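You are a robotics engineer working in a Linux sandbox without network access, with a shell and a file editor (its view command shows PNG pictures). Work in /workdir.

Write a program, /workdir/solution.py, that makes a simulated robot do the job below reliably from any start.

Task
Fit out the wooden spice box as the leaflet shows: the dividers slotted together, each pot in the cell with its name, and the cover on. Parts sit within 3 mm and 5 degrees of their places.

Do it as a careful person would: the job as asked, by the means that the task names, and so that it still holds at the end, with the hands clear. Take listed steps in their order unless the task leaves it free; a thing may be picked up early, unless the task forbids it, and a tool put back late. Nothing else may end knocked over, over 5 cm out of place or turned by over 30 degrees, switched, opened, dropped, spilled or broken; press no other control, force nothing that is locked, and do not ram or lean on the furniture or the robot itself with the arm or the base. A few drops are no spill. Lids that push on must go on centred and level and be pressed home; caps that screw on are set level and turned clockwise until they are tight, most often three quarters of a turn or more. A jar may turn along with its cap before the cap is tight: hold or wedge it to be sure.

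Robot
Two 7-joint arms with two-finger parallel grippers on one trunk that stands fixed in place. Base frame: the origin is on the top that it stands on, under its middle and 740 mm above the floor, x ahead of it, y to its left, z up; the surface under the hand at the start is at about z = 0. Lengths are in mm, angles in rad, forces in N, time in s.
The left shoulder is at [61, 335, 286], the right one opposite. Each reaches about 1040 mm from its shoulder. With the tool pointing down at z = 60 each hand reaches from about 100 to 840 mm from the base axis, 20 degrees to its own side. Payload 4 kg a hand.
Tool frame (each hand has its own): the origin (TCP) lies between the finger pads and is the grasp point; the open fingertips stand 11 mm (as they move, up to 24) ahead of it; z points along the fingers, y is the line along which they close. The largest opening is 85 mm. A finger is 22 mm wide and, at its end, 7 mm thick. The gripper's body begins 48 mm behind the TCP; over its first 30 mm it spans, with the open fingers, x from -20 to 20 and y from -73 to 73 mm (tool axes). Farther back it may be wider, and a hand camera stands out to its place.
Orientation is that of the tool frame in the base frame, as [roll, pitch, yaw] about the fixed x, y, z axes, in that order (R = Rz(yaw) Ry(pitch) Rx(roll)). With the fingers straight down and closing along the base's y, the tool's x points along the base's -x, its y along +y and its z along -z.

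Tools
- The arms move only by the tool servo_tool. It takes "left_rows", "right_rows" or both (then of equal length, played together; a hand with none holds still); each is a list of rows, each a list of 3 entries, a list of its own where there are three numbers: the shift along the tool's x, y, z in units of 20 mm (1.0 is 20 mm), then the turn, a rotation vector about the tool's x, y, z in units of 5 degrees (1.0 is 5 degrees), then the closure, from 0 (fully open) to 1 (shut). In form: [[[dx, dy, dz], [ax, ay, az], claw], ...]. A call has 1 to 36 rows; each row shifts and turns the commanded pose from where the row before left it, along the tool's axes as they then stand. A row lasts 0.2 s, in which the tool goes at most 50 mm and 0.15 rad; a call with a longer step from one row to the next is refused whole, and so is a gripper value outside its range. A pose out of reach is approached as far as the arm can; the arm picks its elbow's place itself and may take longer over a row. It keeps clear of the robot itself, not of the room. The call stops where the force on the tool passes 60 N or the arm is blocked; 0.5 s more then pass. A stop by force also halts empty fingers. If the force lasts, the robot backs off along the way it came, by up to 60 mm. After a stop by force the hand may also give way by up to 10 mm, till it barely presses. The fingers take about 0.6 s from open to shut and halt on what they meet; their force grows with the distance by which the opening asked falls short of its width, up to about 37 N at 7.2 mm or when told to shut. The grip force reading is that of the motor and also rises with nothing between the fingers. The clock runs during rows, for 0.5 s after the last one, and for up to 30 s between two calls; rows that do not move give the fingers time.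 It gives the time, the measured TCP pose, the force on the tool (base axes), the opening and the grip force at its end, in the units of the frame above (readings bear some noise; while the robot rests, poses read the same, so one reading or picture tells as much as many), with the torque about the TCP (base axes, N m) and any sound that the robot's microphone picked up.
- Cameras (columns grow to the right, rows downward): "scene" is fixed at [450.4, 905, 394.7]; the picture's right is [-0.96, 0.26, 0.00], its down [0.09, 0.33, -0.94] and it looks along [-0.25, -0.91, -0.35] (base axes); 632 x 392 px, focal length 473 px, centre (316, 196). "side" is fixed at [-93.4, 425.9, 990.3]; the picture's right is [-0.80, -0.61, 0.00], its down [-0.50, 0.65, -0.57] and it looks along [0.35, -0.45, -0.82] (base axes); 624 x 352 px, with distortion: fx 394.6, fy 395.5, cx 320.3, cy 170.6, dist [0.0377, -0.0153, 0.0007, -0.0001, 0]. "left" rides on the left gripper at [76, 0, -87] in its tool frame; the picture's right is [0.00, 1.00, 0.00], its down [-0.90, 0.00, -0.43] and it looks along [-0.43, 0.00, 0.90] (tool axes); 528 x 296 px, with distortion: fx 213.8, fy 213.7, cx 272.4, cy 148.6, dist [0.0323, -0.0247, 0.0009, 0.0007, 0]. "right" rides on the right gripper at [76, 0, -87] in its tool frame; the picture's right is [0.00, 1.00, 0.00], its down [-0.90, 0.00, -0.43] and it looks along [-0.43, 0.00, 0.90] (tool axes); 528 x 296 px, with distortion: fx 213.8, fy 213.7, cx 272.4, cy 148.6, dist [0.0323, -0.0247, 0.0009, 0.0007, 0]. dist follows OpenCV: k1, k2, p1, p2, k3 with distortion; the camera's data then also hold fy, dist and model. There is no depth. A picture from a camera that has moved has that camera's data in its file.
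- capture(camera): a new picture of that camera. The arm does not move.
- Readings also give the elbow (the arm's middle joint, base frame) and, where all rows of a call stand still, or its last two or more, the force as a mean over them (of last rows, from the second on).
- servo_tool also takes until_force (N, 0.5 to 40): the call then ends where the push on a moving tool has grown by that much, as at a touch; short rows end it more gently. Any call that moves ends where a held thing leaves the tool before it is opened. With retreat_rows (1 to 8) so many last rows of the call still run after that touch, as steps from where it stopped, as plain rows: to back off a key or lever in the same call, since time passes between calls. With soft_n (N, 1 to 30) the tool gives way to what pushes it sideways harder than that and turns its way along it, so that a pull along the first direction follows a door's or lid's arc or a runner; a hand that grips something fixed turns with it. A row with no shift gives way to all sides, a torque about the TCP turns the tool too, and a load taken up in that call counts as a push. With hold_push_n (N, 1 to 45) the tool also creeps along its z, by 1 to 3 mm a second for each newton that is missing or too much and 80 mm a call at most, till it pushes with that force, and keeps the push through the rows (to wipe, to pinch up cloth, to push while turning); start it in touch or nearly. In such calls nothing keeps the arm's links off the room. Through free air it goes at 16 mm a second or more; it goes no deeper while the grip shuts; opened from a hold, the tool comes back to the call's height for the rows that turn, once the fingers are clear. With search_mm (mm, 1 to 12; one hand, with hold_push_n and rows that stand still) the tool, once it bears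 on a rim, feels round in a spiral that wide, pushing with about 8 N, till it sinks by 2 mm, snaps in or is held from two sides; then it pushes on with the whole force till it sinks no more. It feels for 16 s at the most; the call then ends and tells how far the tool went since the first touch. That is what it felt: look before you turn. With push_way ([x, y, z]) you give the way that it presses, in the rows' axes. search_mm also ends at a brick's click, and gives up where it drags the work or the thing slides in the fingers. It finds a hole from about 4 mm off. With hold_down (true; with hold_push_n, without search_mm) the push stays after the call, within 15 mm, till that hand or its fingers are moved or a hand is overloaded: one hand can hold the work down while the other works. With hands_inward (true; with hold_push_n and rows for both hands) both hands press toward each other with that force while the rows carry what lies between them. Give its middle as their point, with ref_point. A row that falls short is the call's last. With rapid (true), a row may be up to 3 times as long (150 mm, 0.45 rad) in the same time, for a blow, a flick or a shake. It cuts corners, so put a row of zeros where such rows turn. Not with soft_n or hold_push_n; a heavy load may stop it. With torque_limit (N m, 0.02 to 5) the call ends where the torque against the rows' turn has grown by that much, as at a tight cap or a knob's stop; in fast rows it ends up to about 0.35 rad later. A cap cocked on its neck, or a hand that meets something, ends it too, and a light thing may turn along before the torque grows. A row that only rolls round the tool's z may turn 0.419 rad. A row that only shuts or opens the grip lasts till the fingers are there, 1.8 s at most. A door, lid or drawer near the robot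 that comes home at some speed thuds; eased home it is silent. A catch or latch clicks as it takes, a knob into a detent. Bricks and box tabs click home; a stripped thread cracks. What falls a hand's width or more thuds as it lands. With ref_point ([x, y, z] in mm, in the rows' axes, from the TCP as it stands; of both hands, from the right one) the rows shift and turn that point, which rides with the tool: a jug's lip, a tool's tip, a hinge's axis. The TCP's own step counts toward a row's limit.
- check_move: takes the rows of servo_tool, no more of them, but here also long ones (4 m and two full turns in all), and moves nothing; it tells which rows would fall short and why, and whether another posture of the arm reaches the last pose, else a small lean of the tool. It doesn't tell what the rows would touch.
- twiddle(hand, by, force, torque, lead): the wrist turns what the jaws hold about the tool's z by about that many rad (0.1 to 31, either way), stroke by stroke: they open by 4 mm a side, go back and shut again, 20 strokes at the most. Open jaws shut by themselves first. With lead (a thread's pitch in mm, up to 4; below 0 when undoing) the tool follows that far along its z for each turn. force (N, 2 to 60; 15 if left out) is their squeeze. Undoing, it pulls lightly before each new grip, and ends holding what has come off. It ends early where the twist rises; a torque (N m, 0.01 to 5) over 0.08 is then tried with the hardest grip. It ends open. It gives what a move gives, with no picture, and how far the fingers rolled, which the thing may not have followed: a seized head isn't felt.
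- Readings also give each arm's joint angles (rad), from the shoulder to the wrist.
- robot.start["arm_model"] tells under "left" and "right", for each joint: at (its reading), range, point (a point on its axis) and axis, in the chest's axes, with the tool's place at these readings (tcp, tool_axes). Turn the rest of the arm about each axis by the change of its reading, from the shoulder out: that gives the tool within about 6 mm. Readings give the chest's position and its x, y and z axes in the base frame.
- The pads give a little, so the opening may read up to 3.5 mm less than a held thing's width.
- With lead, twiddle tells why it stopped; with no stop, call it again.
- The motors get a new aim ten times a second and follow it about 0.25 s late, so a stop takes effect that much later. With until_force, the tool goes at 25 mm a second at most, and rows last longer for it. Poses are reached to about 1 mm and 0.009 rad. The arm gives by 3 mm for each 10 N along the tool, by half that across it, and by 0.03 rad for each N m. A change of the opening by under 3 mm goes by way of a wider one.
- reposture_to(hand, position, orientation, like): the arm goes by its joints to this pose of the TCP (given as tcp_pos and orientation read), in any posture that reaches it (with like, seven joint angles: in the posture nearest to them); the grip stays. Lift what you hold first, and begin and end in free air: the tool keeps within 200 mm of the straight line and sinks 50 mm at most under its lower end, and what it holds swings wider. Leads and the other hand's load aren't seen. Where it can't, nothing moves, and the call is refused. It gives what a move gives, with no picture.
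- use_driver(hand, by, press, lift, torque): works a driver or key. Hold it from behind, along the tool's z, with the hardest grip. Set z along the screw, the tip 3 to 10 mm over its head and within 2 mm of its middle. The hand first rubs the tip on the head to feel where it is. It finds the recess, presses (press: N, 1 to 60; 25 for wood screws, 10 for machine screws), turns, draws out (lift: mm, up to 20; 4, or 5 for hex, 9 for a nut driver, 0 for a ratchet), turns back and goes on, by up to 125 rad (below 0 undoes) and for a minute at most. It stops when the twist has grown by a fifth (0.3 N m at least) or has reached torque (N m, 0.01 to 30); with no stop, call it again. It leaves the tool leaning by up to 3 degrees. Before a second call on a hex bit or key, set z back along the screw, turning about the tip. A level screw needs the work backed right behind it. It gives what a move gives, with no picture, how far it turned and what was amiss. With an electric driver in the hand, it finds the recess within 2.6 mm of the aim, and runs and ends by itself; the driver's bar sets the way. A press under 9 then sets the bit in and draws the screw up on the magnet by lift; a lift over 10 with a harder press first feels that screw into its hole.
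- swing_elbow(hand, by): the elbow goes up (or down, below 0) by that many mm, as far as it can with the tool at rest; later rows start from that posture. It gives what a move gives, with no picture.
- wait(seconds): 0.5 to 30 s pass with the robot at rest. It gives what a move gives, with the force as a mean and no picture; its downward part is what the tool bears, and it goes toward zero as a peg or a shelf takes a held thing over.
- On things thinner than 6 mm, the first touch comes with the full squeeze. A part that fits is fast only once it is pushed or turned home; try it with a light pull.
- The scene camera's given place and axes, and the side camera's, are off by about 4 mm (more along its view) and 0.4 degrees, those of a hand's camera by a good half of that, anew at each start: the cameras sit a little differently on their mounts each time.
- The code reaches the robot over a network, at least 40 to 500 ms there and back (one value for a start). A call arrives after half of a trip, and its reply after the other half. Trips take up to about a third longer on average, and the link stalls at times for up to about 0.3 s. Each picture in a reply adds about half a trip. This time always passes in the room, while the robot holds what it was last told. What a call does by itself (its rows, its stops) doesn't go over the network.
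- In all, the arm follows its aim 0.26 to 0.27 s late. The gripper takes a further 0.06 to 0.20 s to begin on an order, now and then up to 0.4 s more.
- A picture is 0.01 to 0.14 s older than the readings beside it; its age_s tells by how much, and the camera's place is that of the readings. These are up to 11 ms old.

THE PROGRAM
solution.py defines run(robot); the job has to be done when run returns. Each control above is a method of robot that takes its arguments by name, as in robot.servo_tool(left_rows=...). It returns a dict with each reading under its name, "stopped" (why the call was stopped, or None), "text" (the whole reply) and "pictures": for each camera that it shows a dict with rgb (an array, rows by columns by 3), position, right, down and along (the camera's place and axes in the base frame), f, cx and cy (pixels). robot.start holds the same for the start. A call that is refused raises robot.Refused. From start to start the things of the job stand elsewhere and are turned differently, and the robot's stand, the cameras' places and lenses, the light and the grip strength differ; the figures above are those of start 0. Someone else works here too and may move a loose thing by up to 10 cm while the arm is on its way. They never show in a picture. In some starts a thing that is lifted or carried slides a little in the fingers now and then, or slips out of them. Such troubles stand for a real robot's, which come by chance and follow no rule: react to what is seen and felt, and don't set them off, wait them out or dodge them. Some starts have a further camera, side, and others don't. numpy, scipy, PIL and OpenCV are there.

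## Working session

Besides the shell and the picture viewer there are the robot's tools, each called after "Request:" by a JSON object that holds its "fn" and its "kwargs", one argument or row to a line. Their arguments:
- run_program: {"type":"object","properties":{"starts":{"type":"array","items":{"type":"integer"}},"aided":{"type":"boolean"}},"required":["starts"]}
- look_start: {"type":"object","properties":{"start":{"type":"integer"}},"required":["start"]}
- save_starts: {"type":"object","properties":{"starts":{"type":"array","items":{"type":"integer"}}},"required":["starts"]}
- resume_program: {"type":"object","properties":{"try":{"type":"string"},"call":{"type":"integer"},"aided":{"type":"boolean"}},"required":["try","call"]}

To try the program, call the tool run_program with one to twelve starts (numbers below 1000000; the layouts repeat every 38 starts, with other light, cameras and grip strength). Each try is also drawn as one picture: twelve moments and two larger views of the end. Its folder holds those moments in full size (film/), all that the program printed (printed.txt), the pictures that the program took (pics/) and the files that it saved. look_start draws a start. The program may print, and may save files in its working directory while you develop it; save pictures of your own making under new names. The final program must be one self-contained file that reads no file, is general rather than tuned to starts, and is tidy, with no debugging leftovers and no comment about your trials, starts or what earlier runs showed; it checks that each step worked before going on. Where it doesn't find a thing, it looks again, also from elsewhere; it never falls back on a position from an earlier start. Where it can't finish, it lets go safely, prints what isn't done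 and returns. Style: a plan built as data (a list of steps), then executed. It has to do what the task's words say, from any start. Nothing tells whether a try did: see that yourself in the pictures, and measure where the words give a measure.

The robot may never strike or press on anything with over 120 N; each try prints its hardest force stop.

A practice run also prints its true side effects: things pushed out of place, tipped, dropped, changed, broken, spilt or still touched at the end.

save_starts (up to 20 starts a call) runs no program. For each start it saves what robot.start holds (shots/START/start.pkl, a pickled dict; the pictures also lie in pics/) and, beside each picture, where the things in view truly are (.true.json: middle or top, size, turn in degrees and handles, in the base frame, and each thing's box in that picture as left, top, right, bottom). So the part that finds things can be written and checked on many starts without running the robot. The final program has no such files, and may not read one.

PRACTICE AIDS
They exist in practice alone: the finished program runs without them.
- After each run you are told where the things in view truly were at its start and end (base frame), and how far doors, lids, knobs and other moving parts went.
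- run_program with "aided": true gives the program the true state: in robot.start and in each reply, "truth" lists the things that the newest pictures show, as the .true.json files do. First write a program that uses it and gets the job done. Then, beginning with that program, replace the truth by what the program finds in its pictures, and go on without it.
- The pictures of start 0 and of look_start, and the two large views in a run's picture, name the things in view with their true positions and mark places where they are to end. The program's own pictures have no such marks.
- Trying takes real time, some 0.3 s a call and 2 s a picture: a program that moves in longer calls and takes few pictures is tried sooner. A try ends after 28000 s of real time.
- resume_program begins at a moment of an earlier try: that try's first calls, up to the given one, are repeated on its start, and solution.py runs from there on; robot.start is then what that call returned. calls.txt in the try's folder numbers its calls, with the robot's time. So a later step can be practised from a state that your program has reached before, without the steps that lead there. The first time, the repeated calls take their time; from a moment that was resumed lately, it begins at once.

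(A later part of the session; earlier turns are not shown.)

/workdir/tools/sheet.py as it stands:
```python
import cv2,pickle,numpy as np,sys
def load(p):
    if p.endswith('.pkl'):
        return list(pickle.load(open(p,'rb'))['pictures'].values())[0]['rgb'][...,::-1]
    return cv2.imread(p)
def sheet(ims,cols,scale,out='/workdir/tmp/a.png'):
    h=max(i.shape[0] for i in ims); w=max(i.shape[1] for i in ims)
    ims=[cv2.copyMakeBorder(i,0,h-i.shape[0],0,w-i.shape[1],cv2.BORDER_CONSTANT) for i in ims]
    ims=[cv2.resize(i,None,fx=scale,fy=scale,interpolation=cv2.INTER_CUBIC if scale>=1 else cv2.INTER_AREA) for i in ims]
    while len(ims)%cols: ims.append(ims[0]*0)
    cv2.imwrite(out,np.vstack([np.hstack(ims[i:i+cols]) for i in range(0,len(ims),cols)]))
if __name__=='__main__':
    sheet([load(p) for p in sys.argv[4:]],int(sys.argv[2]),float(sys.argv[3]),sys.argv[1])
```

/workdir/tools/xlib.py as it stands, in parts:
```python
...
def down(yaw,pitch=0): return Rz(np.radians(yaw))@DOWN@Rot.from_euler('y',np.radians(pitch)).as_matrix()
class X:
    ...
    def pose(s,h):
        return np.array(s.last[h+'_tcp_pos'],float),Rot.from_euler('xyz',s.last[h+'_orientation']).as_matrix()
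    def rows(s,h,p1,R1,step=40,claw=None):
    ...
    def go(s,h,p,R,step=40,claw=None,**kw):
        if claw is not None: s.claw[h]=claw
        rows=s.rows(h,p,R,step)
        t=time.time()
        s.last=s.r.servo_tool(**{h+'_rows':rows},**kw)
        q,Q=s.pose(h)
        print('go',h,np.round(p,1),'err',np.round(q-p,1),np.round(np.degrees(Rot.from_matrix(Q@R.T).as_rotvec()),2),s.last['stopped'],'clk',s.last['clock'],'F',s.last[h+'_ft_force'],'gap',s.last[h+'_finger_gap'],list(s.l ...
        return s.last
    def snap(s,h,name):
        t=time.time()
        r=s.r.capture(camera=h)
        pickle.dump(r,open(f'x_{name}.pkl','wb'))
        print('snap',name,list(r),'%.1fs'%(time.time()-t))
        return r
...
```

View /workdir/tmp/a.png

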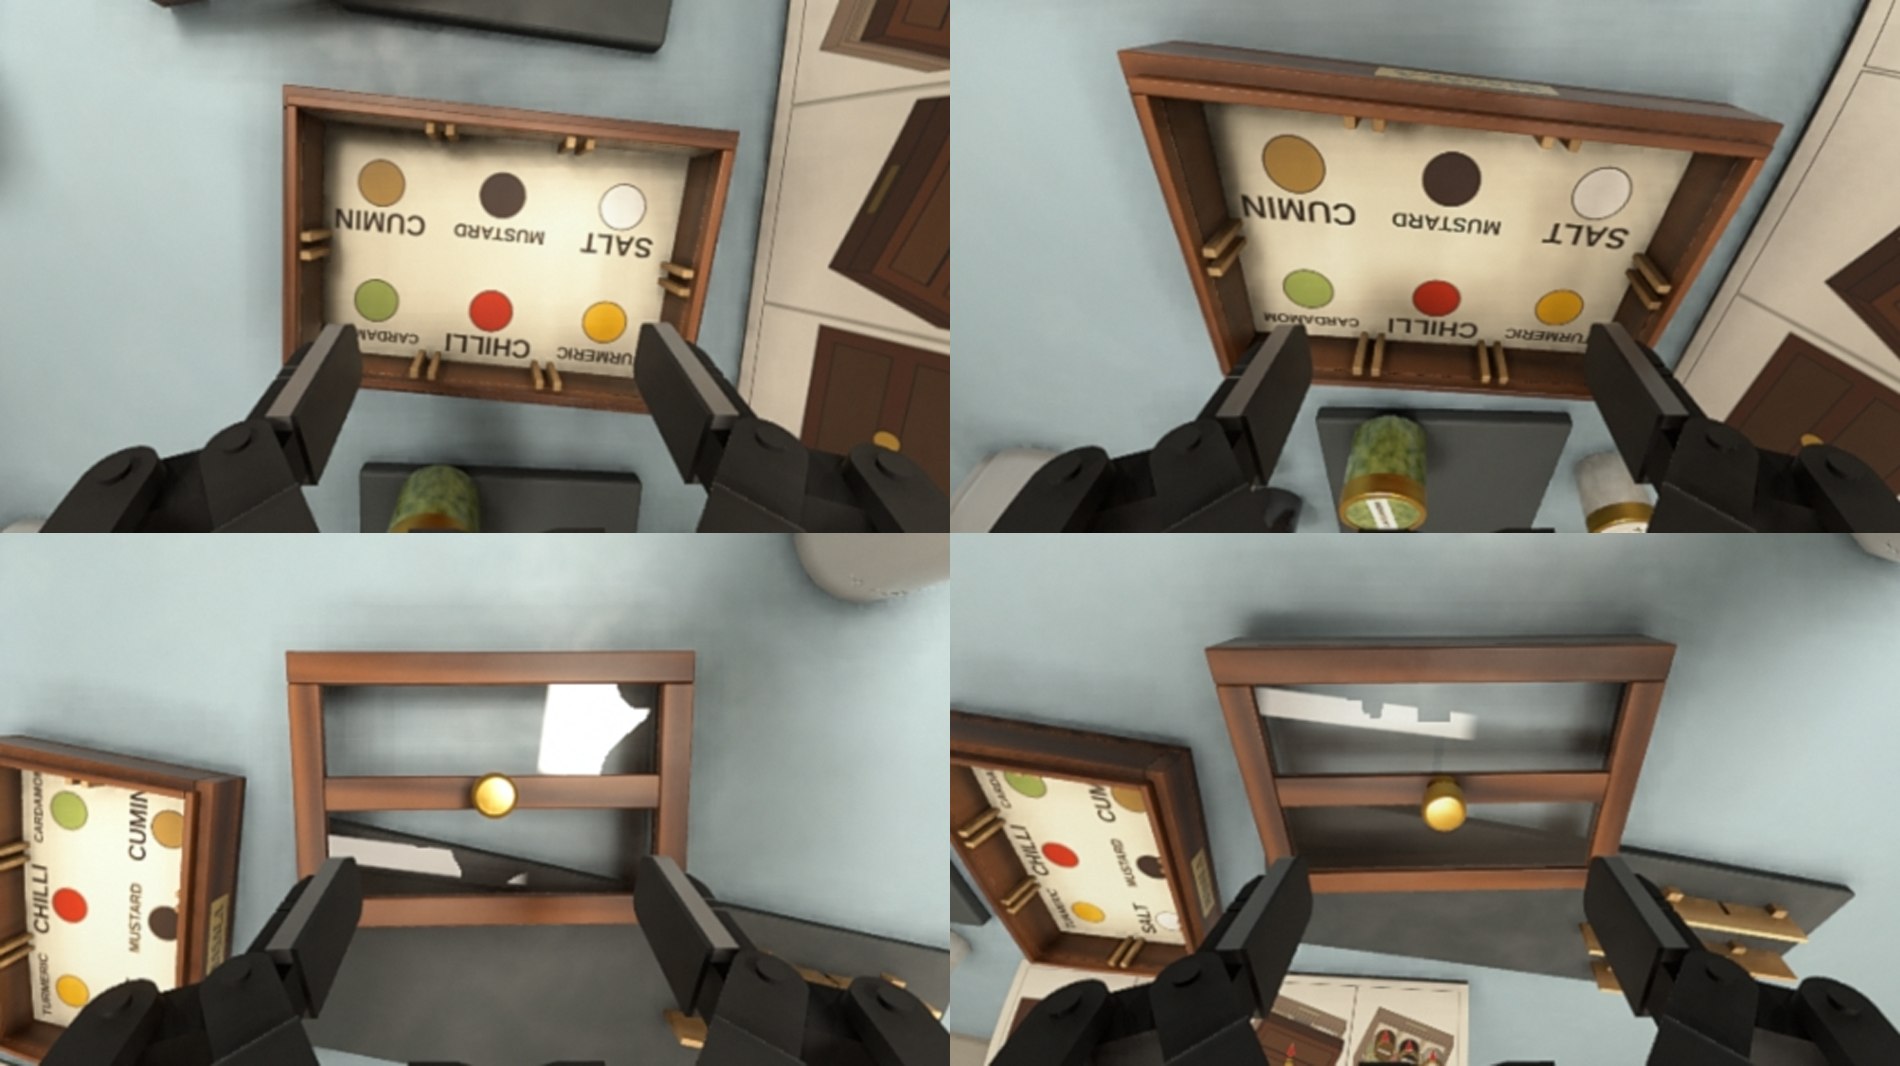

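View /workdir/tmp/b.png

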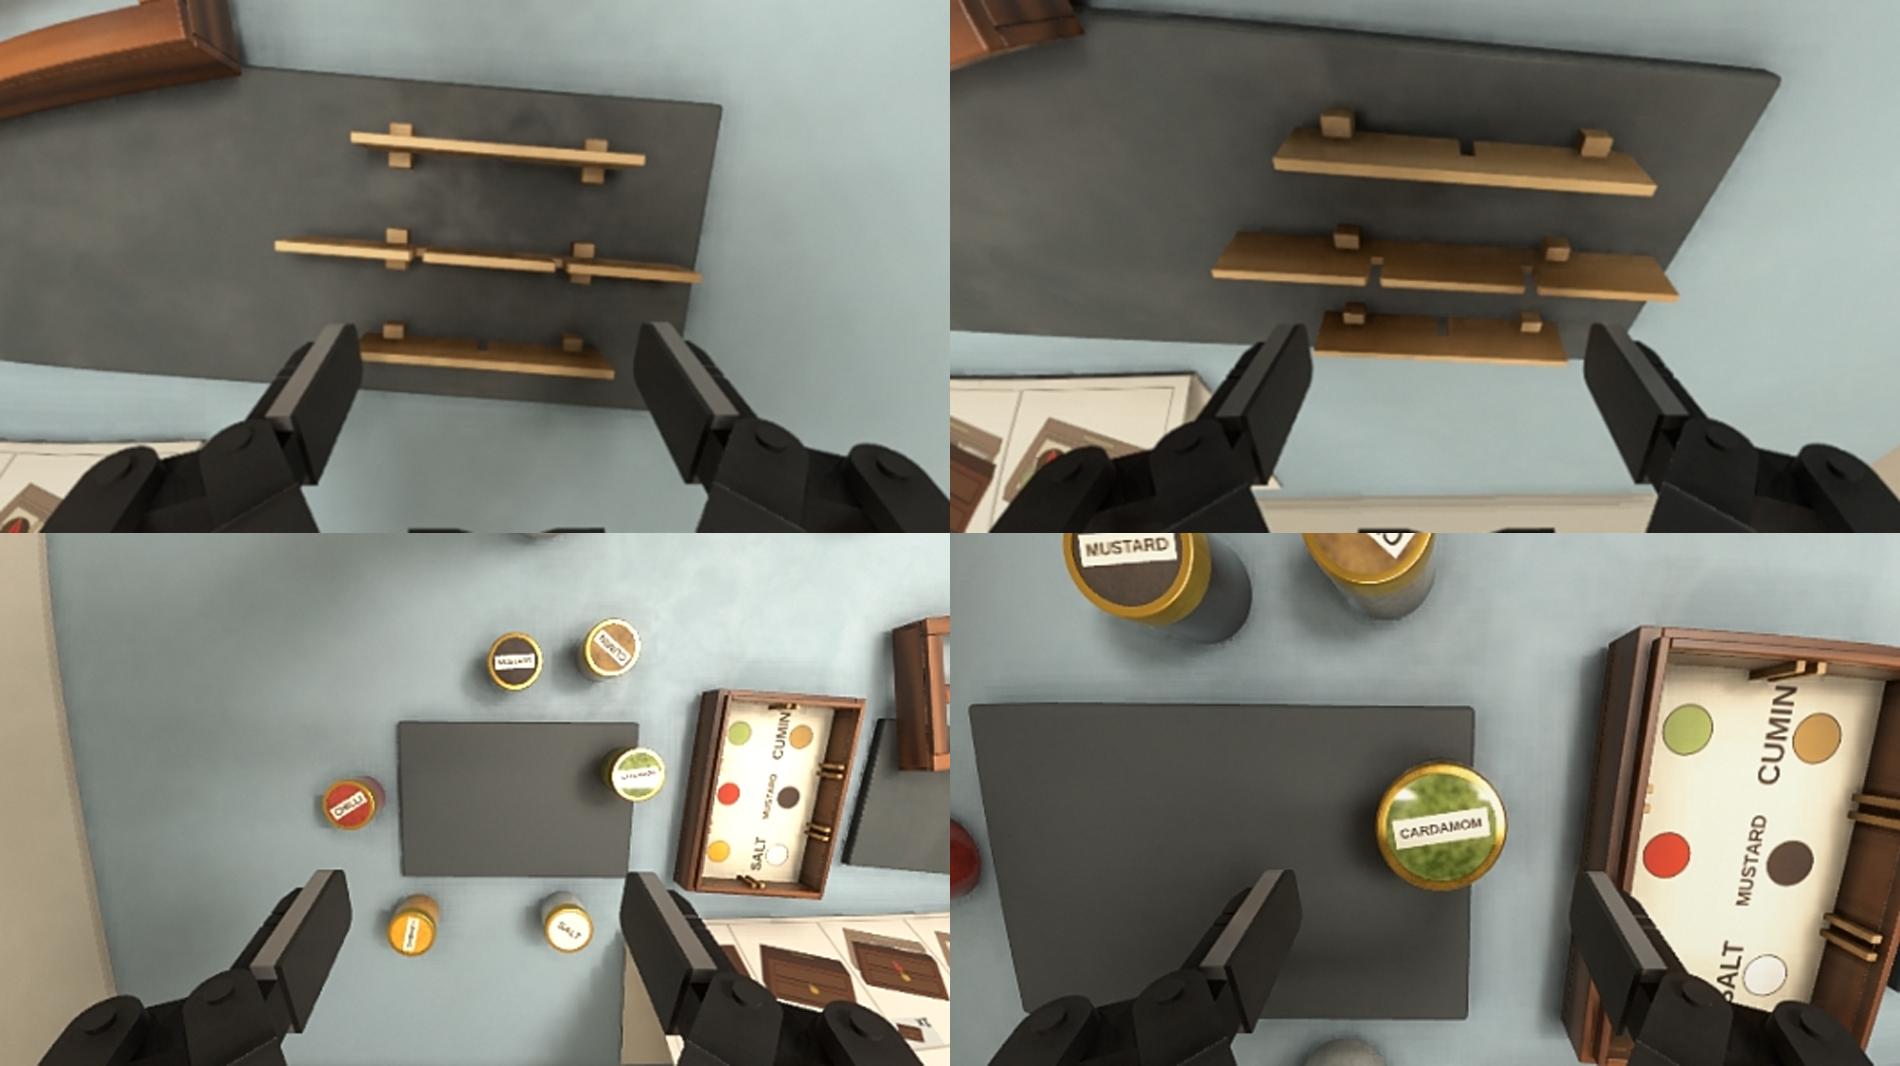

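```bash
cd /workdir; cat > tools/kin0.py <<'E'
import pickle,numpy as np
np.set_printoptions(precision=3,suppress=True,linewidth=200)
for s in range(0,38):
    d=pickle.load(open(f'shots/{s}/start.pkl','rb'))
    print(s,np.array(d['left_joint angles']),np.array(d['right_joint angles']),{c:(p['rgb'].shape[:2],p['f']) for c,p in d['pictures'].items() if c in('left','right')})
from scipy.spatial.transform import Rotation as Rot
for s in [0,2,4]:
  d=pickle.load(open(f'shots/{s}/start.pkl','rb'))
  for h in ['left','right']:
    m=d['arm_model'][h]; P=np.array(m['point']);A=np.array(m['axis']);q=-np.array(m['at']); t=np.array(m['tcp']);T=np.array(m['tool_axes']).T
    for i in range(7):
        R=Rot.from_rotvec(A[i]*q[i]).as_matrix(); o=P[i].copy()
        P[i+1:]=(P[i+1:]-o)@R.T+o; A[i+1:]=A[i+1:]@R.T; t=R@(t-o)+o; T=R@T
    print(s,h,P.round(1).tolist(),A.round(2).tolist(),t,T.round(2).tolist())
E
python3 tools/kin0.py | cut -c1-420
```

```text
0 [ 0.255  0.611 -0.461  1.063  0.258  1.52   2.487] [ 0.447  0.541  0.948  1.531 -0.449  1.3   -2.587] {'right': ((296, 528), 213.8), 'left': ((296, 528), 213.8)}
1 [ 0.817  0.459 -0.061  1.456  0.03   1.229  2.26 ] [-0.01   0.374  0.677  1.438 -0.234  1.41  -2.45 ] {'right': ((296, 528), 213.8), 'left': ((296, 528), 213.8)}
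2 [ 0.4    0.688 -0.389  0.892  0.243  1.599  2.442] [ 1.976 -0.661  1.318  1.698  0.639  1.623  2.459] {'right': ((296, 528), 213.8), 'left': ((296, 528), 213.8)}
3 [ 0.586  0.784 -0.19   0.745  0.134  1.621  2.426] [-0.286  0.438  0.504  1.395 -0.211  1.363 -2.347] {'right': ((296, 528), 213.8), 'left': ((296, 528), 213.8)}
4 [ 0.663  0.401 -0.216  1.478  0.087  1.272  2.253] [ 0.176  0.284  0.812  1.511 -0.208  1.433 -2.499] {'right': ((296, 528), 213.8), 'left': ((296, 528), 213.8)}
5 [ 0.759  0.386 -0.072  1.47   0.028  1.288  2.309] [ 0.351  0.225  0.895  1.573 -0.178  1.428 -2.583] {'right': ((296, 528), 213.8), 'left': ((296, 528), 213.8)}
6 [ 0.454  0.698 -0.305  0.871  0.195  1.595  2.456] [ 1.876 -0.686  1.319  1.845  0.663  1.511  2.47 ] {'right': ((296, 528), 213.8), 'left': ((296, 528), 213.8)}
7 [ 0.682  0.319 -0.089  1.562  0.03   1.262  2.365] [ 0.12   0.415  0.866  1.318 -0.312  1.546 -2.431] {'right': ((296, 528), 213.8), 'left': ((296, 528), 213.8)}
8 [ 0.56   0.452 -0.415  1.454  0.185  1.274  2.149] [-0.143  0.101  0.459  1.614 -0.045  1.435 -2.536] {'right': ((296, 528), 213.8), 'left': ((296, 528), 213.8)}
9 [ 0.333  0.646 -0.414  0.99   0.244  1.548  2.466] [ 1.963 -0.686  1.311  1.744  0.66   1.597  2.438] {'right': ((296, 528), 213.8), 'left': ((296, 528), 213.8)}
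10 [ 0.192  0.614 -0.517  1.185  0.293  1.412  2.468] [ 0.25   0.543  0.958  1.365 -0.44   1.454 -2.452] {'right': ((296, 528), 213.8), 'left': ((296, 528), 213.8)}
11 [ 0.565  0.719 -0.098  0.693  0.065  1.733  2.512] [ 0.049  0.468  0.723  1.449 -0.311  1.34  -2.452] {'right': ((296, 528), 213.8), 'left': ((296, 528), 213.8)}
12 [ 0.244  0.363 -0.408  1.393  0.143  1.415  2.491] [-0.813  0.661 -1.539  1.607  0.663  1.522  2.386] {'right': ((296, 528), 213.8), 'left': ((296, 528), 213.8)}
13 [ 0.384  0.654 -0.37   0.833  0.223  1.684  2.485] [ 0.661  0.504  1.168  1.51  -0.466  1.433 -2.616] {'right': ((296, 528), 213.8), 'left': ((296, 528), 213.8)}
14 [ 0.552  0.702 -0.11   0.813  0.072  1.628  2.51 ] [ 1.941 -0.717  1.326  1.831  0.693  1.529  2.417] {'right': ((296, 528), 213.8), 'left': ((296, 528), 213.8)}
15 [ 0.37   0.658 -0.379  0.935  0.229  1.583  2.468] [ 2.107 -0.737  1.384  1.751  0.721  1.56   2.346] {'right': ((296, 528), 213.8), 'left': ((296, 528), 213.8)}
16 [ 0.328  0.644 -0.414  0.998  0.244  1.541  2.468] [-2.241 -0.777 -1.34   1.772 -0.752  1.585 -2.166] {'right': ((296, 528), 213.8), 'left': ((296, 528), 213.8)}
17 [ 0.403  0.689 -0.365  0.958  0.229  1.529  2.442] [ 0.356  0.393  0.97   1.415 -0.321  1.501 -2.541] {'right': ((296, 528), 213.8), 'left': ((296, 528), 213.8)}
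18 [ 0.414  0.66  -0.302  0.939  0.183  1.566  2.485] [ 0.099  0.264  0.716  1.482 -0.173  1.459 -2.524] {'right': ((296, 528), 213.8), 'left': ((296, 528), 213.8)}
19 [-0.522  0.445 -1.026  1.504  0.382  1.408  2.618] [-0.557  0.609 -1.222  1.585  0.581  1.361  2.41 ] {'right': ((296, 528), 213.8), 'left': ((296, 528), 213.8)}
20 [ 0.581  0.712 -0.496  1.045  0.318  1.452  2.133] [ 0.223  0.225  0.766  1.726 -0.164  1.255 -2.56 ] {'right': ((296, 528), 213.8), 'left': ((296, 528), 213.8)}
21 [ 0.445  0.485 -0.283  1.386  0.136  1.29   2.407] [-0.862  0.644 -1.569  1.599  0.644  1.548  2.417] {'right': ((296, 528), 213.8), 'left': ((296, 528), 213.8)}
22 [ 0.314  0.599 -0.372  0.962  0.208  1.613  2.525] [-1.311  0.417 -0.354  1.414  0.145  1.335 -2.19 ] {'right': ((296, 528), 213.8), 'left': ((296, 528), 213.8)}
23 [ 0.784  0.347  0.023  1.566 -0.009  1.229  2.382] [ 0.471  0.339  1.068  1.696 -0.311  1.29  -2.482] {'right': ((296, 528), 213.8), 'left': ((296, 528), 213.8)}
24 [ 0.246  0.613 -0.51   0.979  0.284  1.609  2.478] [ 0.115  0.438  0.845  1.318 -0.323  1.525 -2.447] {'right': ((296, 528), 213.8), 'left': ((296, 528), 213.8)}
25 [ 0.461  0.702 -0.293  0.895  0.188  1.564  2.454] [-1.323  0.415 -0.305  1.433  0.126  1.311 -2.131] {'right': ((296, 528), 213.8), 'left': ((296, 528), 213.8)}
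26 [ 0.447  0.724 -0.394  0.747  0.26   1.705  2.428] [ 0.337  0.545  0.885  1.504 -0.429  1.295 -2.548] {'right': ((296, 528), 213.8), 'left': ((296, 528), 213.8)}
27 [ 0.789  0.424 -0.061  1.478  0.026  1.241  2.286] [-0.321  0.463  0.405  1.464 -0.185  1.251 -2.393] {'right': ((296, 528), 213.8), 'left': ((296, 528), 213.8)}
28 [ 0.393  0.677 -0.384  0.888  0.237  1.611  2.454] [ 0.417  0.328  1.005  1.745 -0.293  1.23  -2.478] {'right': ((296, 528), 213.8), 'left': ((296, 528), 213.8)}
29 [ 0.347  0.394 -0.344  1.264  0.131  1.504  2.466] [ 0.452  0.485  1.127  1.44  -0.436  1.487 -2.478] {'right': ((296, 528), 213.8), 'left': ((296, 528), 213.8)}
30 [ 0.686  0.853 -0.03   0.49   0.023  1.796  2.442] [ 0.157  0.384  0.904  1.363 -0.3    1.534 -2.419] {'right': ((296, 528), 213.8), 'left': ((296, 528), 213.8)}
31 [ 0.335  0.641 -0.398  0.988  0.234  1.552  2.477] [ 0.569  0.461  1.037  1.611 -0.408  1.306 -2.609] {'right': ((296, 528), 213.8), 'left': ((296, 528), 213.8)}
32 [ 0.651  0.763  0.059  0.625 -0.042  1.756  2.525] [-0.607  0.38   0.164  1.452 -0.063  1.314 -2.367] {'right': ((296, 528), 213.8), 'left': ((296, 528), 213.8)}
33 [ 0.775  0.447 -0.119  1.436  0.054  1.26   2.244] [-0.175  0.232  0.545  1.47  -0.12   1.473 -2.423] {'right': ((296, 528), 213.8), 'left': ((296, 528), 213.8)}
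34 [ 0.782  0.415 -0.065  1.477  0.028  1.25   2.292] [ 0.407  0.298  1.007  1.733 -0.265  1.257 -2.48 ] {'right': ((296, 528), 213.8), 'left': ((296, 528), 213.8)}
35 [ 0.304  0.473 -0.415  1.496  0.197  1.213  2.393] [ 0.546  0.248  1.063  1.614 -0.218  1.408 -2.602] {'right': ((296, 528), 213.8), 'left': ((296, 528), 213.8)}
36 [ 0.257  0.6   -0.452  1.028  0.25   1.562  2.501] [ 2.075 -0.737  1.354  1.752  0.717  1.578  2.354] {'right': ((296, 528), 213.8), 'left': ((296, 528), 213.8)}
37 [ 0.457  0.71  -0.321  0.864  0.208  1.593  2.442] [ 0.063  0.346  0.703  1.632 -0.232  1.25  -2.457] {'right': ((296, 528), 213.8), 'left': ((296, 528), 213.8)}
0 left [[60.0, 330.0, -128.3], [60.0, 335.4, 0.0], [60.0, 341.8, 210.4], [59.9, 335.4, 420.7], [59.9, 329.0, 629.2], [59.9, 328.8, 735.1], [59.9, 328.7, 902.5]] [[0.0, 0.0, -1.0], [0.0, 1.0, 0.0], [-0.0, 0.0, 1.0], [0.0, 1.0, -0.0], [-0.0, 0.0, 1.0], [0.0, 1.0, -0.0], [-0.0, 0.0, 1.0]] [  59.909  328.702 1044.646] [[-1.0, -0.0, -0.0], [0.0, -1.0, 0.0], [-0.0, 0.0, 1.0]]
0 right [[60.0, -330.0, -128.3], [60.0, -335.3, 0.0], [60.0, -341.8, 210.4], [60.0, -335.4, 420.8], [59.9, -328.9, 629.2], [59.9, -328.8, 735.1], [59.8, -328.6, 902.6]] [[0.0, 0.0, 1.0], [-0.0, 1.0, 0.0], [0.0, 0.0, -1.0], [-0.0, 1.0, -0.0], [0.0, -0.0, -1.0], [-0.0, 1.0, -0.0], [-0.0, -0.0, -1.0]] [  59.798 -328.579 1044.568] [[-1.0, 0.0, 0.0], [-0.0, -1.0, 0.0], [0.0, 0.0, 1.0]]
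2 left [[60.0, 330.0, -128.3], [60.0, 335.4, 0.0], [60.0, 341.8, 210.4], [60.0, 335.4, 420.8], [60.1, 329.0, 629.2], [60.0, 328.8, 735.2], [60.1, 328.7, 902.7]] [[0.0, 0.0, -1.0], [-0.0, 1.0, 0.0], [-0.0, 0.0, 1.0], [-0.0, 1.0, -0.0], [0.0, 0.0, 1.0], [-0.0, 1.0, -0.0], [0.0, 0.0, 1.0]] [  60.207  328.64  1044.669] [[-1.0, 0.0, 0.0], [-0.0, -1.0, 0.0], [0.0, 0.0, 1.0]]
2 right [[60.0, -330.0, -128.3], [60.0, -335.3, 0.0], [60.1, -341.8, 210.5], [60.0, -335.4, 420.8], [60.1, -329.1, 629.3], [60.0, -328.9, 735.2], [60.0, -328.7, 902.7]] [[0.0, 0.0, 1.0], [-0.0, 1.0, 0.0], [-0.0, 0.0, -1.0], [-0.0, 1.0, 0.0], [0.0, 0.0, -1.0], [-0.0, 1.0, 0.0], [0.0, 0.0, -1.0]] [  60.052 -328.74  1044.721] [[-1.0, 0.0, -0.0], [-0.0, -1.0, -0.0], [-0.0, -0.0, 1.0]]
4 left [[60.0, 330.0, -128.3], [60.0, 335.3, 0.0], [60.0, 341.7, 210.5], [59.9, 335.4, 420.8], [59.9, 329.0, 629.3], [59.9, 328.8, 735.2], [59.9, 328.7, 902.7]] [[0.0, 0.0, -1.0], [0.0, 1.0, 0.0], [0.0, -0.0, 1.0], [0.0, 1.0, 0.0], [0.0, 0.0, 1.0], [0.0, 1.0, 0.0], [0.0, -0.0, 1.0]] [  59.906  328.656 1044.675] [[-1.0, -0.0, 0.0], [0.0, -1.0, -0.0], [0.0, -0.0, 1.0]]
4 right [[60.0, -330.0, -128.3], [60.0, -335.4, 0.0], [60.0, -341.8, 210.4], [60.0, -335.4, 420.8], [60.0, -329.0, 629.3], [60.1, -328.8, 735.3], [60.2, -328.7, 902.7]] [[0.0, 0.0, 1.0], [-0.0, 1.0, 0.0], [-0.0, -0.0, -1.0], [-0.0, 1.0, 0.0], [-0.0, -0.0, -1.0], [0.0, 1.0, -0.0], [-0.0, -0.0, -1.0]] [  60.246 -328.685 1044.768] [[-1.0, -0.0, 0.0], [-0.0, -1.0, 0.0], [0.0, 0.0, 1.0]]
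```

```bash
cd /workdir; cat >> tools/xlib.py <<'E'
def eul(R): return list(Rot.from_matrix(R).as_euler('xyz'))
def rep(x,h,p,R,like=None):
    t=time.time()
    kw={} if like is None else {'like':like}
    try:
        x.last=x.r.reposture_to(hand=h,position=[float(v) for v in p],orientation=eul(R),**kw)
    except x.r.Refused as e:
        print('refused',e); return
    show(x,h,p,R,'rep %.1fs'%(time.time()-t))
def show(x,h,p,R,tag=''):
    q,Q=x.pose(h)
    print(tag,np.round(q-p,1),np.round(Rot.from_matrix(Q@R.T).as_rotvec()*1000),x.last['stopped'],'t',x.last['clock'],'q',x.last[h+'_joint angles'])
E
cat tools/xlib.py > solution.py; cat >> solution.py <<'E'
def run(robot):
    x=X(robot); h='left'
    Z=[[0,0,0],[0,0,0],0]
    p=np.array([330,100,330.]);R=down(150)
    rep(x,h,p,R,[0.7,0.3,0,1.5,0,1.3,0]); print(x.last['text'])
    for i in range(2):
        x.last=robot.wait(seconds=0.5); show(x,h,p,R,' wait')
    for (p,yaw) in [([330,-100,150],150),([400,330,120],90),([300,-100,120],200)]:
        p=np.array(p,float);R=down(yaw)
        x.last=robot.servo_tool(left_rows=x.rows(h,p,R)); show(x,h,p,R,'move')
        for i in range(2):
            x.last=robot.wait(seconds=0.5); show(x,h,p,R,' wait')
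        x.last=robot.servo_tool(left_rows=[Z]); show(x,h,p,R,' zero')
        for i in range(3):
            x.last=robot.servo_tool(left_rows=x.rows(h,p,R)+[Z]); show(x,h,p,R,' corr')
    for i in range(6):
        x.last=robot.servo_tool(left_rows=[[[0.2/20,0,0],[0,0,0],0]]); show(x,h,p,R,' x+0.2')
    for i in range(6):
        x.last=robot.servo_tool(left_rows=[[[-0.2/20,0,0],[0,0,0],0]]); show(x,h,p,R,' x-0.2')
    for i in range(4):
        x.last=robot.servo_tool(left_rows=[[[0,0,0],[0,0,0.1/5],0]]); show(x,h,p,R,' rz+0.1deg')
    for i in range(4):
        x.last=robot.servo_tool(left_rows=[[[0,0,5/20],[0,0,0],0]]); show(x,h,p,R,' z5')
    r=robot.check_move(left_rows=[[[0,0,0],[0,0,40],0]]); print(r)
    r=robot.check_move(left_rows=[[[30,0,0],[0,0,0],0]]); print(r)
    r=robot.check_move(left_rows=[[[1,0,0],[0,0,0],0]]); print(r)
    for c in [0.1,0.3,0.5,0.7,0.9,1.0,0.5]:
        x.last=robot.servo_tool(left_rows=[[[0,0,0],[0,0,0],c]]); print(c,x.last['left_finger_gap'],x.last['left_grasp_force'],x.last['clock']); x.snap('left','claw%d'%(c*10))
E
```

```text
(no output)
```

Request:
{"fn": "run_program", "kwargs": {
  "starts": [2]
}}

```text
start 2: the program ran to its end; ended at 71 s after 61 calls; force stops 0; side effects: none; picture: runs/005_start2/film.png
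truly, at the start (base frame, mm): wooden spice box middle [335.0, -130.0, 19.0], turned -90.0 degrees; long divider middle [421.0, 348.0, 25.0], turned -89.0 degrees; short divider middle [373.0, 347.0, 25.0], turned -89.0 degrees; short divider middle [469.0, 349.0, 25.0], turned -89.0 degrees; turmeric pot middle [490.0, -409.0, 36.0], turned -96.0 degrees; chilli pot middle [373.0, -552.0, 24.0], turned 74.0 degrees; cardamom pot middle [478.0, -328.0, 36.0], turned -145.0 degrees; salt pot middle [281.0, -334.0, 24.0], turned -12.0 degrees; mustard pot middle [509.0, -549.0, 24.0], turned 2.0 degrees; cumin pot middle [372.0, -344.0, 36.0], turned 31.0 degrees; glazed cover middle [263.0, 116.0, 37.0], turned -162.0 degrees; spice box leaflet middle [638.0, -19.0, 133.0], turned -89.0 degrees; jar board middle [415.0, -400.0, 6.0], turned -90.0 degrees; divider board middle [423.0, 228.0, 11.0], turned -89.0 degrees
truly, at the end (base frame, mm): wooden spice box middle [335.0, -130.0, 19.0], turned -90.0 degrees; long divider middle [421.0, 348.0, 25.0], turned -89.0 degrees; short divider middle [373.0, 347.0, 25.0], turned -89.0 degrees; short divider middle [469.0, 349.0, 25.0], turned -89.0 degrees; turmeric pot middle [490.0, -409.0, 36.0], turned -96.0 degrees; chilli pot middle [373.0, -552.0, 24.0], turned 74.0 degrees; cardamom pot middle [478.0, -328.0, 36.0], turned -145.0 degrees; salt pot middle [281.0, -334.0, 24.0], turned -12.0 degrees; mustard pot middle [509.0, -549.0, 24.0], turned 2.0 degrees; cumin pot middle [372.0, -344.0, 36.0], turned 31.0 degrees; glazed cover middle [263.0, 116.0, 37.0], turned -162.0 degrees; jar board middle [415.0, -400.0, 6.0], turned -90.0 degrees; spice box leaflet middle [638.0, -19.0, 133.0], turned -89.0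 degrees; divider board middle [423.0, 228.0, 11.0], turned -89.0 degrees
 q [1.415, 0.674, 0.572, 1.635, -0.426, 0.96, -1.044]
 x-0.2 [0.8 0.5 0.8] [-1. -1.  2.] None t 49.5 q [1.415, 0.674, 0.572, 1.635, -0.426, 0.96, -1.044]
 x-0.2 [0.8 0.5 0.7] [-1. -1.  2.] None t 50.4 q [1.415, 0.674, 0.572, 1.635, -0.426, 0.96, -1.044]
 x-0.2 [0.8 0.5 0.7] [-1. -1.  2.] None t 51.2 q [1.415, 0.674, 0.572, 1.635, -0.426, 0.96, -1.044]
 x-0.2 [0.8 0.5 0.7] [-1. -1.  2.] None t 52.1 q [1.415, 0.674, 0.572, 1.635, -0.426, 0.96, -1.044]
 x-0.2 [-0.4  0.1 -0.5] [-1. -1.  2.] None t 53.0 q [1.417, 0.674, 0.572, 1.637, -0.428, 0.956, -1.045]
 rz+0.1deg [-0.2  0.2 -0.4] [-1. -1.  2.] None t 53.9 q [1.417, 0.674, 0.572, 1.637, -0.428, 0.956, -1.045]
 rz+0.1deg [-0.4  0.2  1. ] [-1. -1. -7.] None t 54.8 q [1.415, 0.672, 0.571, 1.635, -0.424, 0.958, -1.038]
 rz+0.1deg [-0.5  0.2  0.9] [-1. -1. -7.] None t 55.7 q [1.415, 0.672, 0.571, 1.637, -0.424, 0.958, -1.038]
 rz+0.1deg [-0.5  0.2  0.9] [-1. -1. -7.] None t 56.7 q [1.415, 0.672, 0.571, 1.637, -0.424, 0.958, -1.038]
 z5 [ 0.1 -0.5 -5.3] [-1. -1. -7.] None t 57.5 q [1.412, 0.682, 0.565, 1.639, -0.429, 0.946, -1.035]
 z5 [ -0.2   0.3 -10.2] [ 0.  0. -7.] None t 58.5 q [1.408, 0.688, 0.56, 1.646, -0.435, 0.934, -1.03]
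 z5 [  0.    0.2 -14.5] [ 0.  0. -7.] None t 59.4 q [1.407, 0.695, 0.557, 1.651, -0.438, 0.923, -1.026]
 z5 [  0.2  -0.1 -19.9] [-1. -1. -7.] None t 60.2 q [1.403, 0.703, 0.552, 1.655, -0.443, 0.911, -1.023]
{'stopped': None, 'text': 'every row is in reach', 'every row is in reach': '', 'pictures': {}}
{'stopped': None, 'text': 'left hand would fall short: row 1 (row 1: joint 4 at its end (1 is at the shoulder); short by 141.0 mm and 0.0 rad; no clear posture reaches the last pose from here)', 'left hand would fall short': 'row 1 (row 1: joint 4 at its end (1 is at the shoulder); short by 141.0 mm and 0.0 rad; no clear posture reaches the last pose from here)', 'pictures': {}}
{'stopped': None, 'text': 'every row is in reach', 'every row is in reach': '', 'pictures': {}}
0.1 76.3 0.1 61.9
snap claw1 ['stopped', 'text', 'taken', 'pictures'] 1.5s
0.3 59.3 0.1 63.3
snap claw3 ['stopped', 'text', 'taken', 'pictures'] 1.1s
0.5 42.5 0.0 64.6
snap claw5 ['stopped', 'text', 'taken', 'pictures'] 1.3s
0.7 25.2 0.0 66.1
snap claw7 ['stopped', 'text', 'taken', 'pictures'] 1.2s
0.9 8.5 0.0 67.5
snap claw9 ['stopped', 'text', 'taken', 'pictures'] 1.2s
1.0 0.2 31.6 68.8
snap claw10 ['stopped', 'text', 'taken', 'pictures'] 1.2s
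0.5 42.2 0.1 70.4
snap claw5 ['stopped', 'text', 'taken', 'pictures'] 1.2s
```

```bash
cd /workdir; grep -v '^\(left_\|right_\|chest\|clock\)' runs/005_start2/printed.txt | head -42
```

```text
rep 8.3s [ 0.  -0.1 -0.4] [-2. -1.  1.] None t 8.4 q [0.7, 0.11, -0.003, 1.669, 0.0, 1.361, -0.178]
 wait [ 0.1 -0.1 -0.6] [-2. -1. -1.] None t 9.6 q [0.7, 0.112, -0.003, 1.669, 0.0, 1.361, -0.178]
 wait [ 0.1 -0.1 -0.5] [-2. -1. -1.] None t 10.7 q [0.7, 0.112, -0.003, 1.669, 0.0, 1.361, -0.178]
move [ 0.5 -0.9 -0.8] [ 0. -3. -1.] None t 13.0 q [0.965, 0.621, -0.072, 1.52, 0.051, 1.002, -0.525]
 wait [ 0.6 -0.7 -0.7] [-2. -1. -1.] None t 14.2 q [0.963, 0.621, -0.072, 1.522, 0.051, 0.998, -0.525]
 wait [ 0.6 -0.7 -0.7] [-2. -1.  1.] None t 15.3 q [0.963, 0.621, -0.072, 1.522, 0.051, 0.998, -0.525]
 zero [ 0.6 -0.7 -0.7] [-2. -1.  1.] None t 16.2 q [0.963, 0.621, -0.072, 1.522, 0.051, 0.998, -0.525]
 corr [-0.5  0.8  0.4] [-2. -1.  1.] None t 17.3 q [0.963, 0.616, -0.072, 1.525, 0.051, 1.0, -0.525]
 corr [-0.1 -0.7 -0.4] [ 7.  9. -1.] None t 18.4 q [0.962, 0.627, -0.073, 1.508, 0.047, 1.019, -0.52]
 corr [0.3 0.9 0.9] [-1. -2. -1.] None t 19.6 q [0.963, 0.616, -0.072, 1.527, 0.051, 1.0, -0.524]
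move [-1.3 -0.1 -0.6] [-5. -4.  2.] None t 23.2 q [-0.23, 0.379, -0.286, 2.128, 0.164, 0.651, 1.403]
 wait [-1.4 -0.1 -0.7] [-5. -4.  2.] None t 24.4 q [-0.23, 0.38, -0.286, 2.128, 0.164, 0.651, 1.403]
 wait [-1.4 -0.1 -0.7] [-5. -4.  2.] None t 25.6 q [-0.23, 0.38, -0.286, 2.128, 0.164, 0.651, 1.403]
 zero [-1.4 -0.1 -0.7] [-5. -4.  2.] None t 26.5 q [-0.232, 0.38, -0.286, 2.128, 0.164, 0.651, 1.403]
 corr [0.5 1.1 0.4] [ 4. -2.  2.] None t 28.4 q [-0.222, 0.38, -0.279, 2.119, 0.173, 0.66, 1.393]
 corr [-0.6 -0.2 -0.9] [ 4. -2.  2.] None t 29.5 q [-0.218, 0.382, -0.279, 2.124, 0.175, 0.656, 1.388]
 corr [-0.4  0.2  0.6] [-7.  5. -5.] None t 30.6 q [-0.236, 0.384, -0.29, 2.114, 0.162, 0.668, 1.414]
move [ 2.5 -0.5 -1.7] [1. 1. 5.] None t 34.9 q [1.412, 0.682, 0.574, 1.627, -0.429, 0.962, -1.045]
 wait [ 2.3 -0.5 -1.9] [4. 0. 5.] None t 36.0 q [1.412, 0.682, 0.574, 1.628, -0.429, 0.962, -1.045]
 wait [ 2.4 -0.5 -1.8] [4. 0. 5.] None t 37.2 q [1.412, 0.682, 0.574, 1.628, -0.429, 0.962, -1.045]
 zero [ 2.3 -0.5 -1.8] [4. 0. 5.] None t 38.9 q [1.412, 0.682, 0.574, 1.628, -0.429, 0.962, -1.045]
 corr [ 0.  -0.1  0.4] [ 2. -1. -3.] None t 40.0 q [1.417, 0.675, 0.572, 1.632, -0.424, 0.963, -1.042]
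 corr [-0.5  0.  -0.1] [-1. -1.  2.] None t 41.1 q [1.417, 0.674, 0.572, 1.637, -0.428, 0.956, -1.045]
 corr [-0.5  0.1 -0.2] [-1. -1.  2.] None t 42.2 q [1.417, 0.674, 0.572, 1.637, -0.428, 0.956, -1.045]
 x+0.2 [ 0.7  0.2 -0.1] [-1. -1.  2.] None t 43.1 q [1.414, 0.675, 0.572, 1.635, -0.428, 0.958, -1.044]
 x+0.2 [ 0.6  0.2 -0.3] [-1. -1.  2.] None t 44.0 q [1.415, 0.675, 0.572, 1.635, -0.428, 0.956, -1.044]
 x+0.2 [ 0.6  0.1 -0.2] [-1. -1.  2.] None t 44.9 q [1.415, 0.675, 0.572, 1.635, -0.428, 0.956, -1.044]
 x+0.2 [ 0.6  0.1 -0.2] [-1. -1.  2.] None t 45.8 q [1.415, 0.675, 0.572, 1.635, -0.428, 0.956, -1.044]
 x+0.2 [0.7 0.4 0.7] [-1. -1.  2.] None t 46.7 q [1.415, 0.674, 0.574, 1.635, -0.426, 0.96, -1.044]
 x+0.2 [0.7 0.4 0.7] [-1. -1.  2.] None t 47.6 q [1.415, 0.674, 0.574, 1.635, -0.426, 0.96, -1.044]
 x-0.2 [0.7 0.5 0.5] [-0. -0.  2.] None t 48.5 q [1.415, 0.674, 0.572, 1.635, -0.426, 0.96, -1.044]
 x-0.2 [0.8 0.5 0.8] [-1. -1.  2.] None t 49.5 q [1.415, 0.674, 0.572, 1.635, -0.426, 0.96, -1.044]
 x-0.2 [0.8 0.5 0.7] [-1. -1.  2.] None t 50.4 q [1.415, 0.674, 0.572, 1.635, -0.426, 0.96, -1.044]
 x-0.2 [0.8 0.5 0.7] [-1. -1.  2.] None t 51.2 q [1.415, 0.674, 0.572, 1.635, -0.426, 0.96, -1.044]
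 x-0.2 [0.8 0.5 0.7] [-1. -1.  2.] None t 52.1 q [1.415, 0.674, 0.572, 1.635, -0.426, 0.96, -1.044]
 x-0.2 [-0.4  0.1 -0.5] [-1. -1.  2.] None t 53.0 q [1.417, 0.674, 0.572, 1.637, -0.428, 0.956, -1.045]
 rz+0.1deg [-0.2  0.2 -0.4] [-1. -1.  2.] None t 53.9 q [1.417, 0.674, 0.572, 1.637, -0.428, 0.956, -1.045]
 rz+0.1deg [-0.4  0.2  1. ] [-1. -1. -7.] None t 54.8 q [1.415, 0.672, 0.571, 1.635, -0.424, 0.958, -1.038]
 rz+0.1deg [-0.5  0.2  0.9] [-1. -1. -7.] None t 55.7 q [1.415, 0.672, 0.571, 1.637, -0.424, 0.958, -1.038]
 rz+0.1deg [-0.5  0.2  0.9] [-1. -1. -7.] None t 56.7 q [1.415, 0.672, 0.571, 1.637, -0.424, 0.958, -1.038]
 z5 [ 0.1 -0.5 -5.3] [-1. -1. -7.] None t 57.5 q [1.412, 0.682, 0.565, 1.639, -0.429, 0.946, -1.035]
 z5 [ -0.2   0.3 -10.2] [ 0.  0. -7.] None t 58.5 q [1.408, 0.688, 0.56, 1.646, -0.435, 0.934, -1.03]
```

```bash
cd /workdir; R=runs/005_start2; python3 tools/sheet.py tmp/a.png 2 1 $R/x_claw1.pkl $R/x_claw3.pkl $R/x_claw5.pkl $R/x_claw10.pkl
cat tools/xlib.py > solution.py; cat >> solution.py <<'E'
def look(x,h,name,target,dist,yaw,tilt):
    R=down(yaw,-(tilt-25.45))
    al=R@np.array([-0.43,0,0.903]); c=np.array(target)-dist*al
    p=c-R@np.array([76,0,-87.])
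    rows=x.rows(h,p,R)
    rows+=[[[0,0,0],[0,0,0],x.claw[h]]]*2
    x.last=x.r.servo_tool(**{h+'_rows':rows}); show(x,h,p,R,name)
    r=x.r.capture(camera=h); r['read']={k:v for k,v in x.last.items() if k!='pictures'}
    pickle.dump(r,open(f'x_{name}.pkl','wb'))
def run(robot):
    x=X(robot); h='left'
    rep(x,h,[330,100,330.],down(150),[0.7,0.3,0,1.5,0,1.3,0])
    B=[335,-130,15]; k=0
    for yaw in [180,135,90,45,0,-30]:
        for tilt,d in [(8,190),(35,175)]:
            look(x,h,'box%02d'%k,B,d,yaw,tilt); k+=1
    for yaw in [0,90,180,240]:
        c,s=np.cos(np.radians(yaw)),np.sin(np.radians(yaw))
        for tilt,d,o in [(25,150,40),(50,160,30)]:
            look(x,h,'box%02d'%k,np.array(B)+[c*o,s*o,10],d,yaw,tilt); k+=1
    x.go(h,[300,0,230],down(180))
    k=0
    for yaw in [200,110,20]:
        for tilt,d in [(8,190),(35,190),(60,190)]:
            look(x,h,'cov%02d'%k,[263,116,45],d,yaw,tilt); k+=1
    x.go(h,[400,250,230],down(45))
    k=0
    for yaw in [30,90,135,180,270]:
        for tilt,d in [(10,175),(40,170)]:
            look(x,h,'div%02d'%k,[421,348,25],d,yaw,tilt); k+=1
    h='right'
    rep(x,h,[350,-400,330.],down(180),[0,0.3,0,1.5,0,1.3,0])
    k=0
    for yaw in [180,90]:
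        for tilt,d in [(10,160),(35,160),(65,160)]:
            look(x,h,'pot%02d'%k,[373,-552,35],d,yaw,tilt); k+=1
    x.go(h,[350,-300,250],down(180))
    k=0
    for yaw in [180,90,270]:
        look(x,h,'rbox%02d'%k,B,200,yaw,15); k+=1
E
```

```text
(no output)
```

Request:
{"fn": "run_program", "kwargs": {
  "starts": [2]
}}

```text
start 2: the program ran to its end; ended at 152 s after 101 calls; force stops 0; side effects: none; picture: runs/006_start2/film.png
truly, at the start (base frame, mm): wooden spice box middle [335.0, -130.0, 19.0], turned -90.0 degrees; long divider middle [421.0, 348.0, 25.0], turned -89.0 degrees; short divider middle [373.0, 347.0, 25.0], turned -89.0 degrees; short divider middle [469.0, 349.0, 25.0], turned -89.0 degrees; turmeric pot middle [490.0, -409.0, 36.0], turned -96.0 degrees; chilli pot middle [373.0, -552.0, 24.0], turned 74.0 degrees; cardamom pot middle [478.0, -328.0, 36.0], turned -145.0 degrees; salt pot middle [281.0, -334.0, 24.0], turned -12.0 degrees; mustard pot middle [509.0, -549.0, 24.0], turned 2.0 degrees; cumin pot middle [372.0, -344.0, 36.0], turned 31.0 degrees; glazed cover middle [263.0, 116.0, 37.0], turned -162.0 degrees; spice box leaflet middle [638.0, -19.0, 133.0], turned -89.0 degrees; jar board middle [415.0, -400.0, 6.0], turned -90.0 degrees; divider board middle [423.0, 228.0, 11.0], turned -89.0 degrees
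truly, at the end (base frame, mm): wooden spice box middle [335.0, -130.0, 19.0], turned -90.0 degrees; long divider middle [421.0, 348.0, 25.0], turned -89.0 degrees; short divider middle [373.0, 347.0, 25.0], turned -89.0 degrees; short divider middle [469.0, 349.0, 25.0], turned -89.0 degrees; turmeric pot middle [490.0, -409.0, 36.0], turned -96.0 degrees; chilli pot middle [373.0, -552.0, 24.0], turned 74.0 degrees; cardamom pot middle [478.0, -328.0, 36.0], turned -145.0 degrees; salt pot middle [281.0, -334.0, 24.0], turned -12.0 degrees; mustard pot middle [509.0, -549.0, 24.0], turned 2.0 degrees; cumin pot middle [372.0, -344.0, 36.0], turned 31.0 degrees; glazed cover middle [263.0, 116.0, 37.0], turned -162.0 degrees; divider board middle [423.0, 228.0, 11.0], turned -89.0 degrees; jar board middle [415.0, -400.0, 6.0], turned -90.0 degrees; spice box leaflet middle [638.0, -19.0, 133.0], turned -89.0 degrees
 0.463, 0.922, 1.653]
cov07 [-0.   0.2  0.8] [ 2. -2. -1.] None t 83.3 q [0.321, 0.386, -0.918, 2.292, 0.733, 0.75, 1.011]
cov08 [-0.8 -0.5 -0.1] [1. 5. 3.] None t 85.5 q [1.201, 0.531, -0.532, 2.321, 0.988, 0.998, 0.25]
go left [400 250 230] err [ 1.3 -0.8 -0.1] [-0.23 -0.06 -0.1 ] None clk 88.6 F [0.6, -0.1, -0.3] gap 85.4 [] 2.6s
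div00 [-1.   0.8  1.1] [ 1.  2. -2.] None t 90.7 q [-0.597, 0.747, -0.695, 1.775, 0.372, 1.033, 2.375]
div01 [ 1.  -0.   0.1] [ 5. -1.  5.] None t 93.0 q [-0.054, 0.391, -0.195, 2.337, 0.836, 0.312, 1.709]
div02 [ 0.1 -0.5 -1.3] [-1. -2. -7.] None t 96.2 q [-0.693, 0.581, -0.517, 2.03, 0.019, 0.66, 1.803]
div03 [0.  0.9 1. ] [-3.  2.  4.] None t 98.4 q [0.133, 0.499, -0.079, 2.077, 0.463, 0.675, 0.984]
div04 [ 0.3 -0.5 -0.9] [2. 2. 1.] None t 101.2 q [-0.616, 0.44, -0.407, 2.274, -0.187, 0.328, 1.215]
div05 [-0.2  0.2 -0.1] [-0. -5. -2.] None t 103.4 q [0.161, 0.583, 0.079, 1.892, 0.157, 0.864, 0.583]
div06 [ 0.2 -0.7  0.7] [3. 3. 4.] None t 106.2 q [-0.03, 0.337, 0.047, 2.41, -0.236, 0.131, 0.298]
div07 [0.1 0.3 0.4] [-3. -3. -2.] None t 108.4 q [0.065, 0.625, 0.162, 1.806, -0.093, 0.972, 0.145]
div08 [-0.1 -0.3  0.2] [ 1. -0.  0.] None t 112.2 q [0.796, 0.599, 0.803, 2.094, -0.25, 0.644, -1.452]
div09 [-0.5  0.6 -0.3] [ 3.  3. -2.] None t 114.4 q [-0.002, 0.529, 0.405, 2.065, -0.634, 0.789, -0.705]
rep 7.1s [ 0.   0.4 -0.1] [-3. -3. -2.] None t 121.9 q [-0.131, -0.028, 0.105, 1.813, 0.003, 1.351, 0.234]
pot00 [-1.1  0.4  0.1] [ 2.  5. -3.] None t 124.6 q [-0.915, 0.421, -0.119, 2.279, -0.508, 0.298, 1.283]
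pot01 [ 0.6  0.  -0.6] [-1. -3.  2.] None t 126.8 q [-0.326, 0.581, 0.318, 1.887, -0.106, 0.836, 0.684]
pot02 [0.1 0.5 0.2] [ 4.  1. -1.] None t 129.0 q [-0.202, 0.981, 0.368, 1.321, 0.01, 1.496, 0.51]
pot03 [-0.3 -0.6 -0.2] [-2. -2.  2.] None t 133.0 q [0.265, 0.574, 0.867, 2.218, -0.468, 0.429, -0.665]
pot04 [0.8 0.9 0.7] [-5.  1.  4.] None t 135.1 q [-0.29, 0.609, 0.621, 1.932, -0.578, 0.915, -0.316]
pot05 [-0.8 -0.8 -0.7] [ 5. -0. -4.] None t 137.3 q [-0.71, 0.937, 0.461, 1.484, -0.646, 1.524, -0.169]
go right [ 350 -300  250] err [0.8 0.9 0. ] [-0.26 -0.11  0.11] None clk 140.9 F [1.0, 0.2, 0.6] gap 85.4 [] 4.4s
rbox00 [-1.3  0.7  0.2] [ 7.  2. -3.] None t 143.2 q [0.74, 0.319, -0.012, 2.295, 0.311, 0.41, -1.033]
rbox01 [ 1.2 -0.7  0.6] [-1. -2. -1.] None t 147.1 q [1.052, 0.478, 0.4, 2.03, -0.054, 0.782, -2.215]
rbox02 [-0.7  1.3  0.2] [ -4.  -3. 689.] None t 152.1 q [1.281, 1.461, 2.018, 2.161, -1.203, 2.049, -3.06]
```

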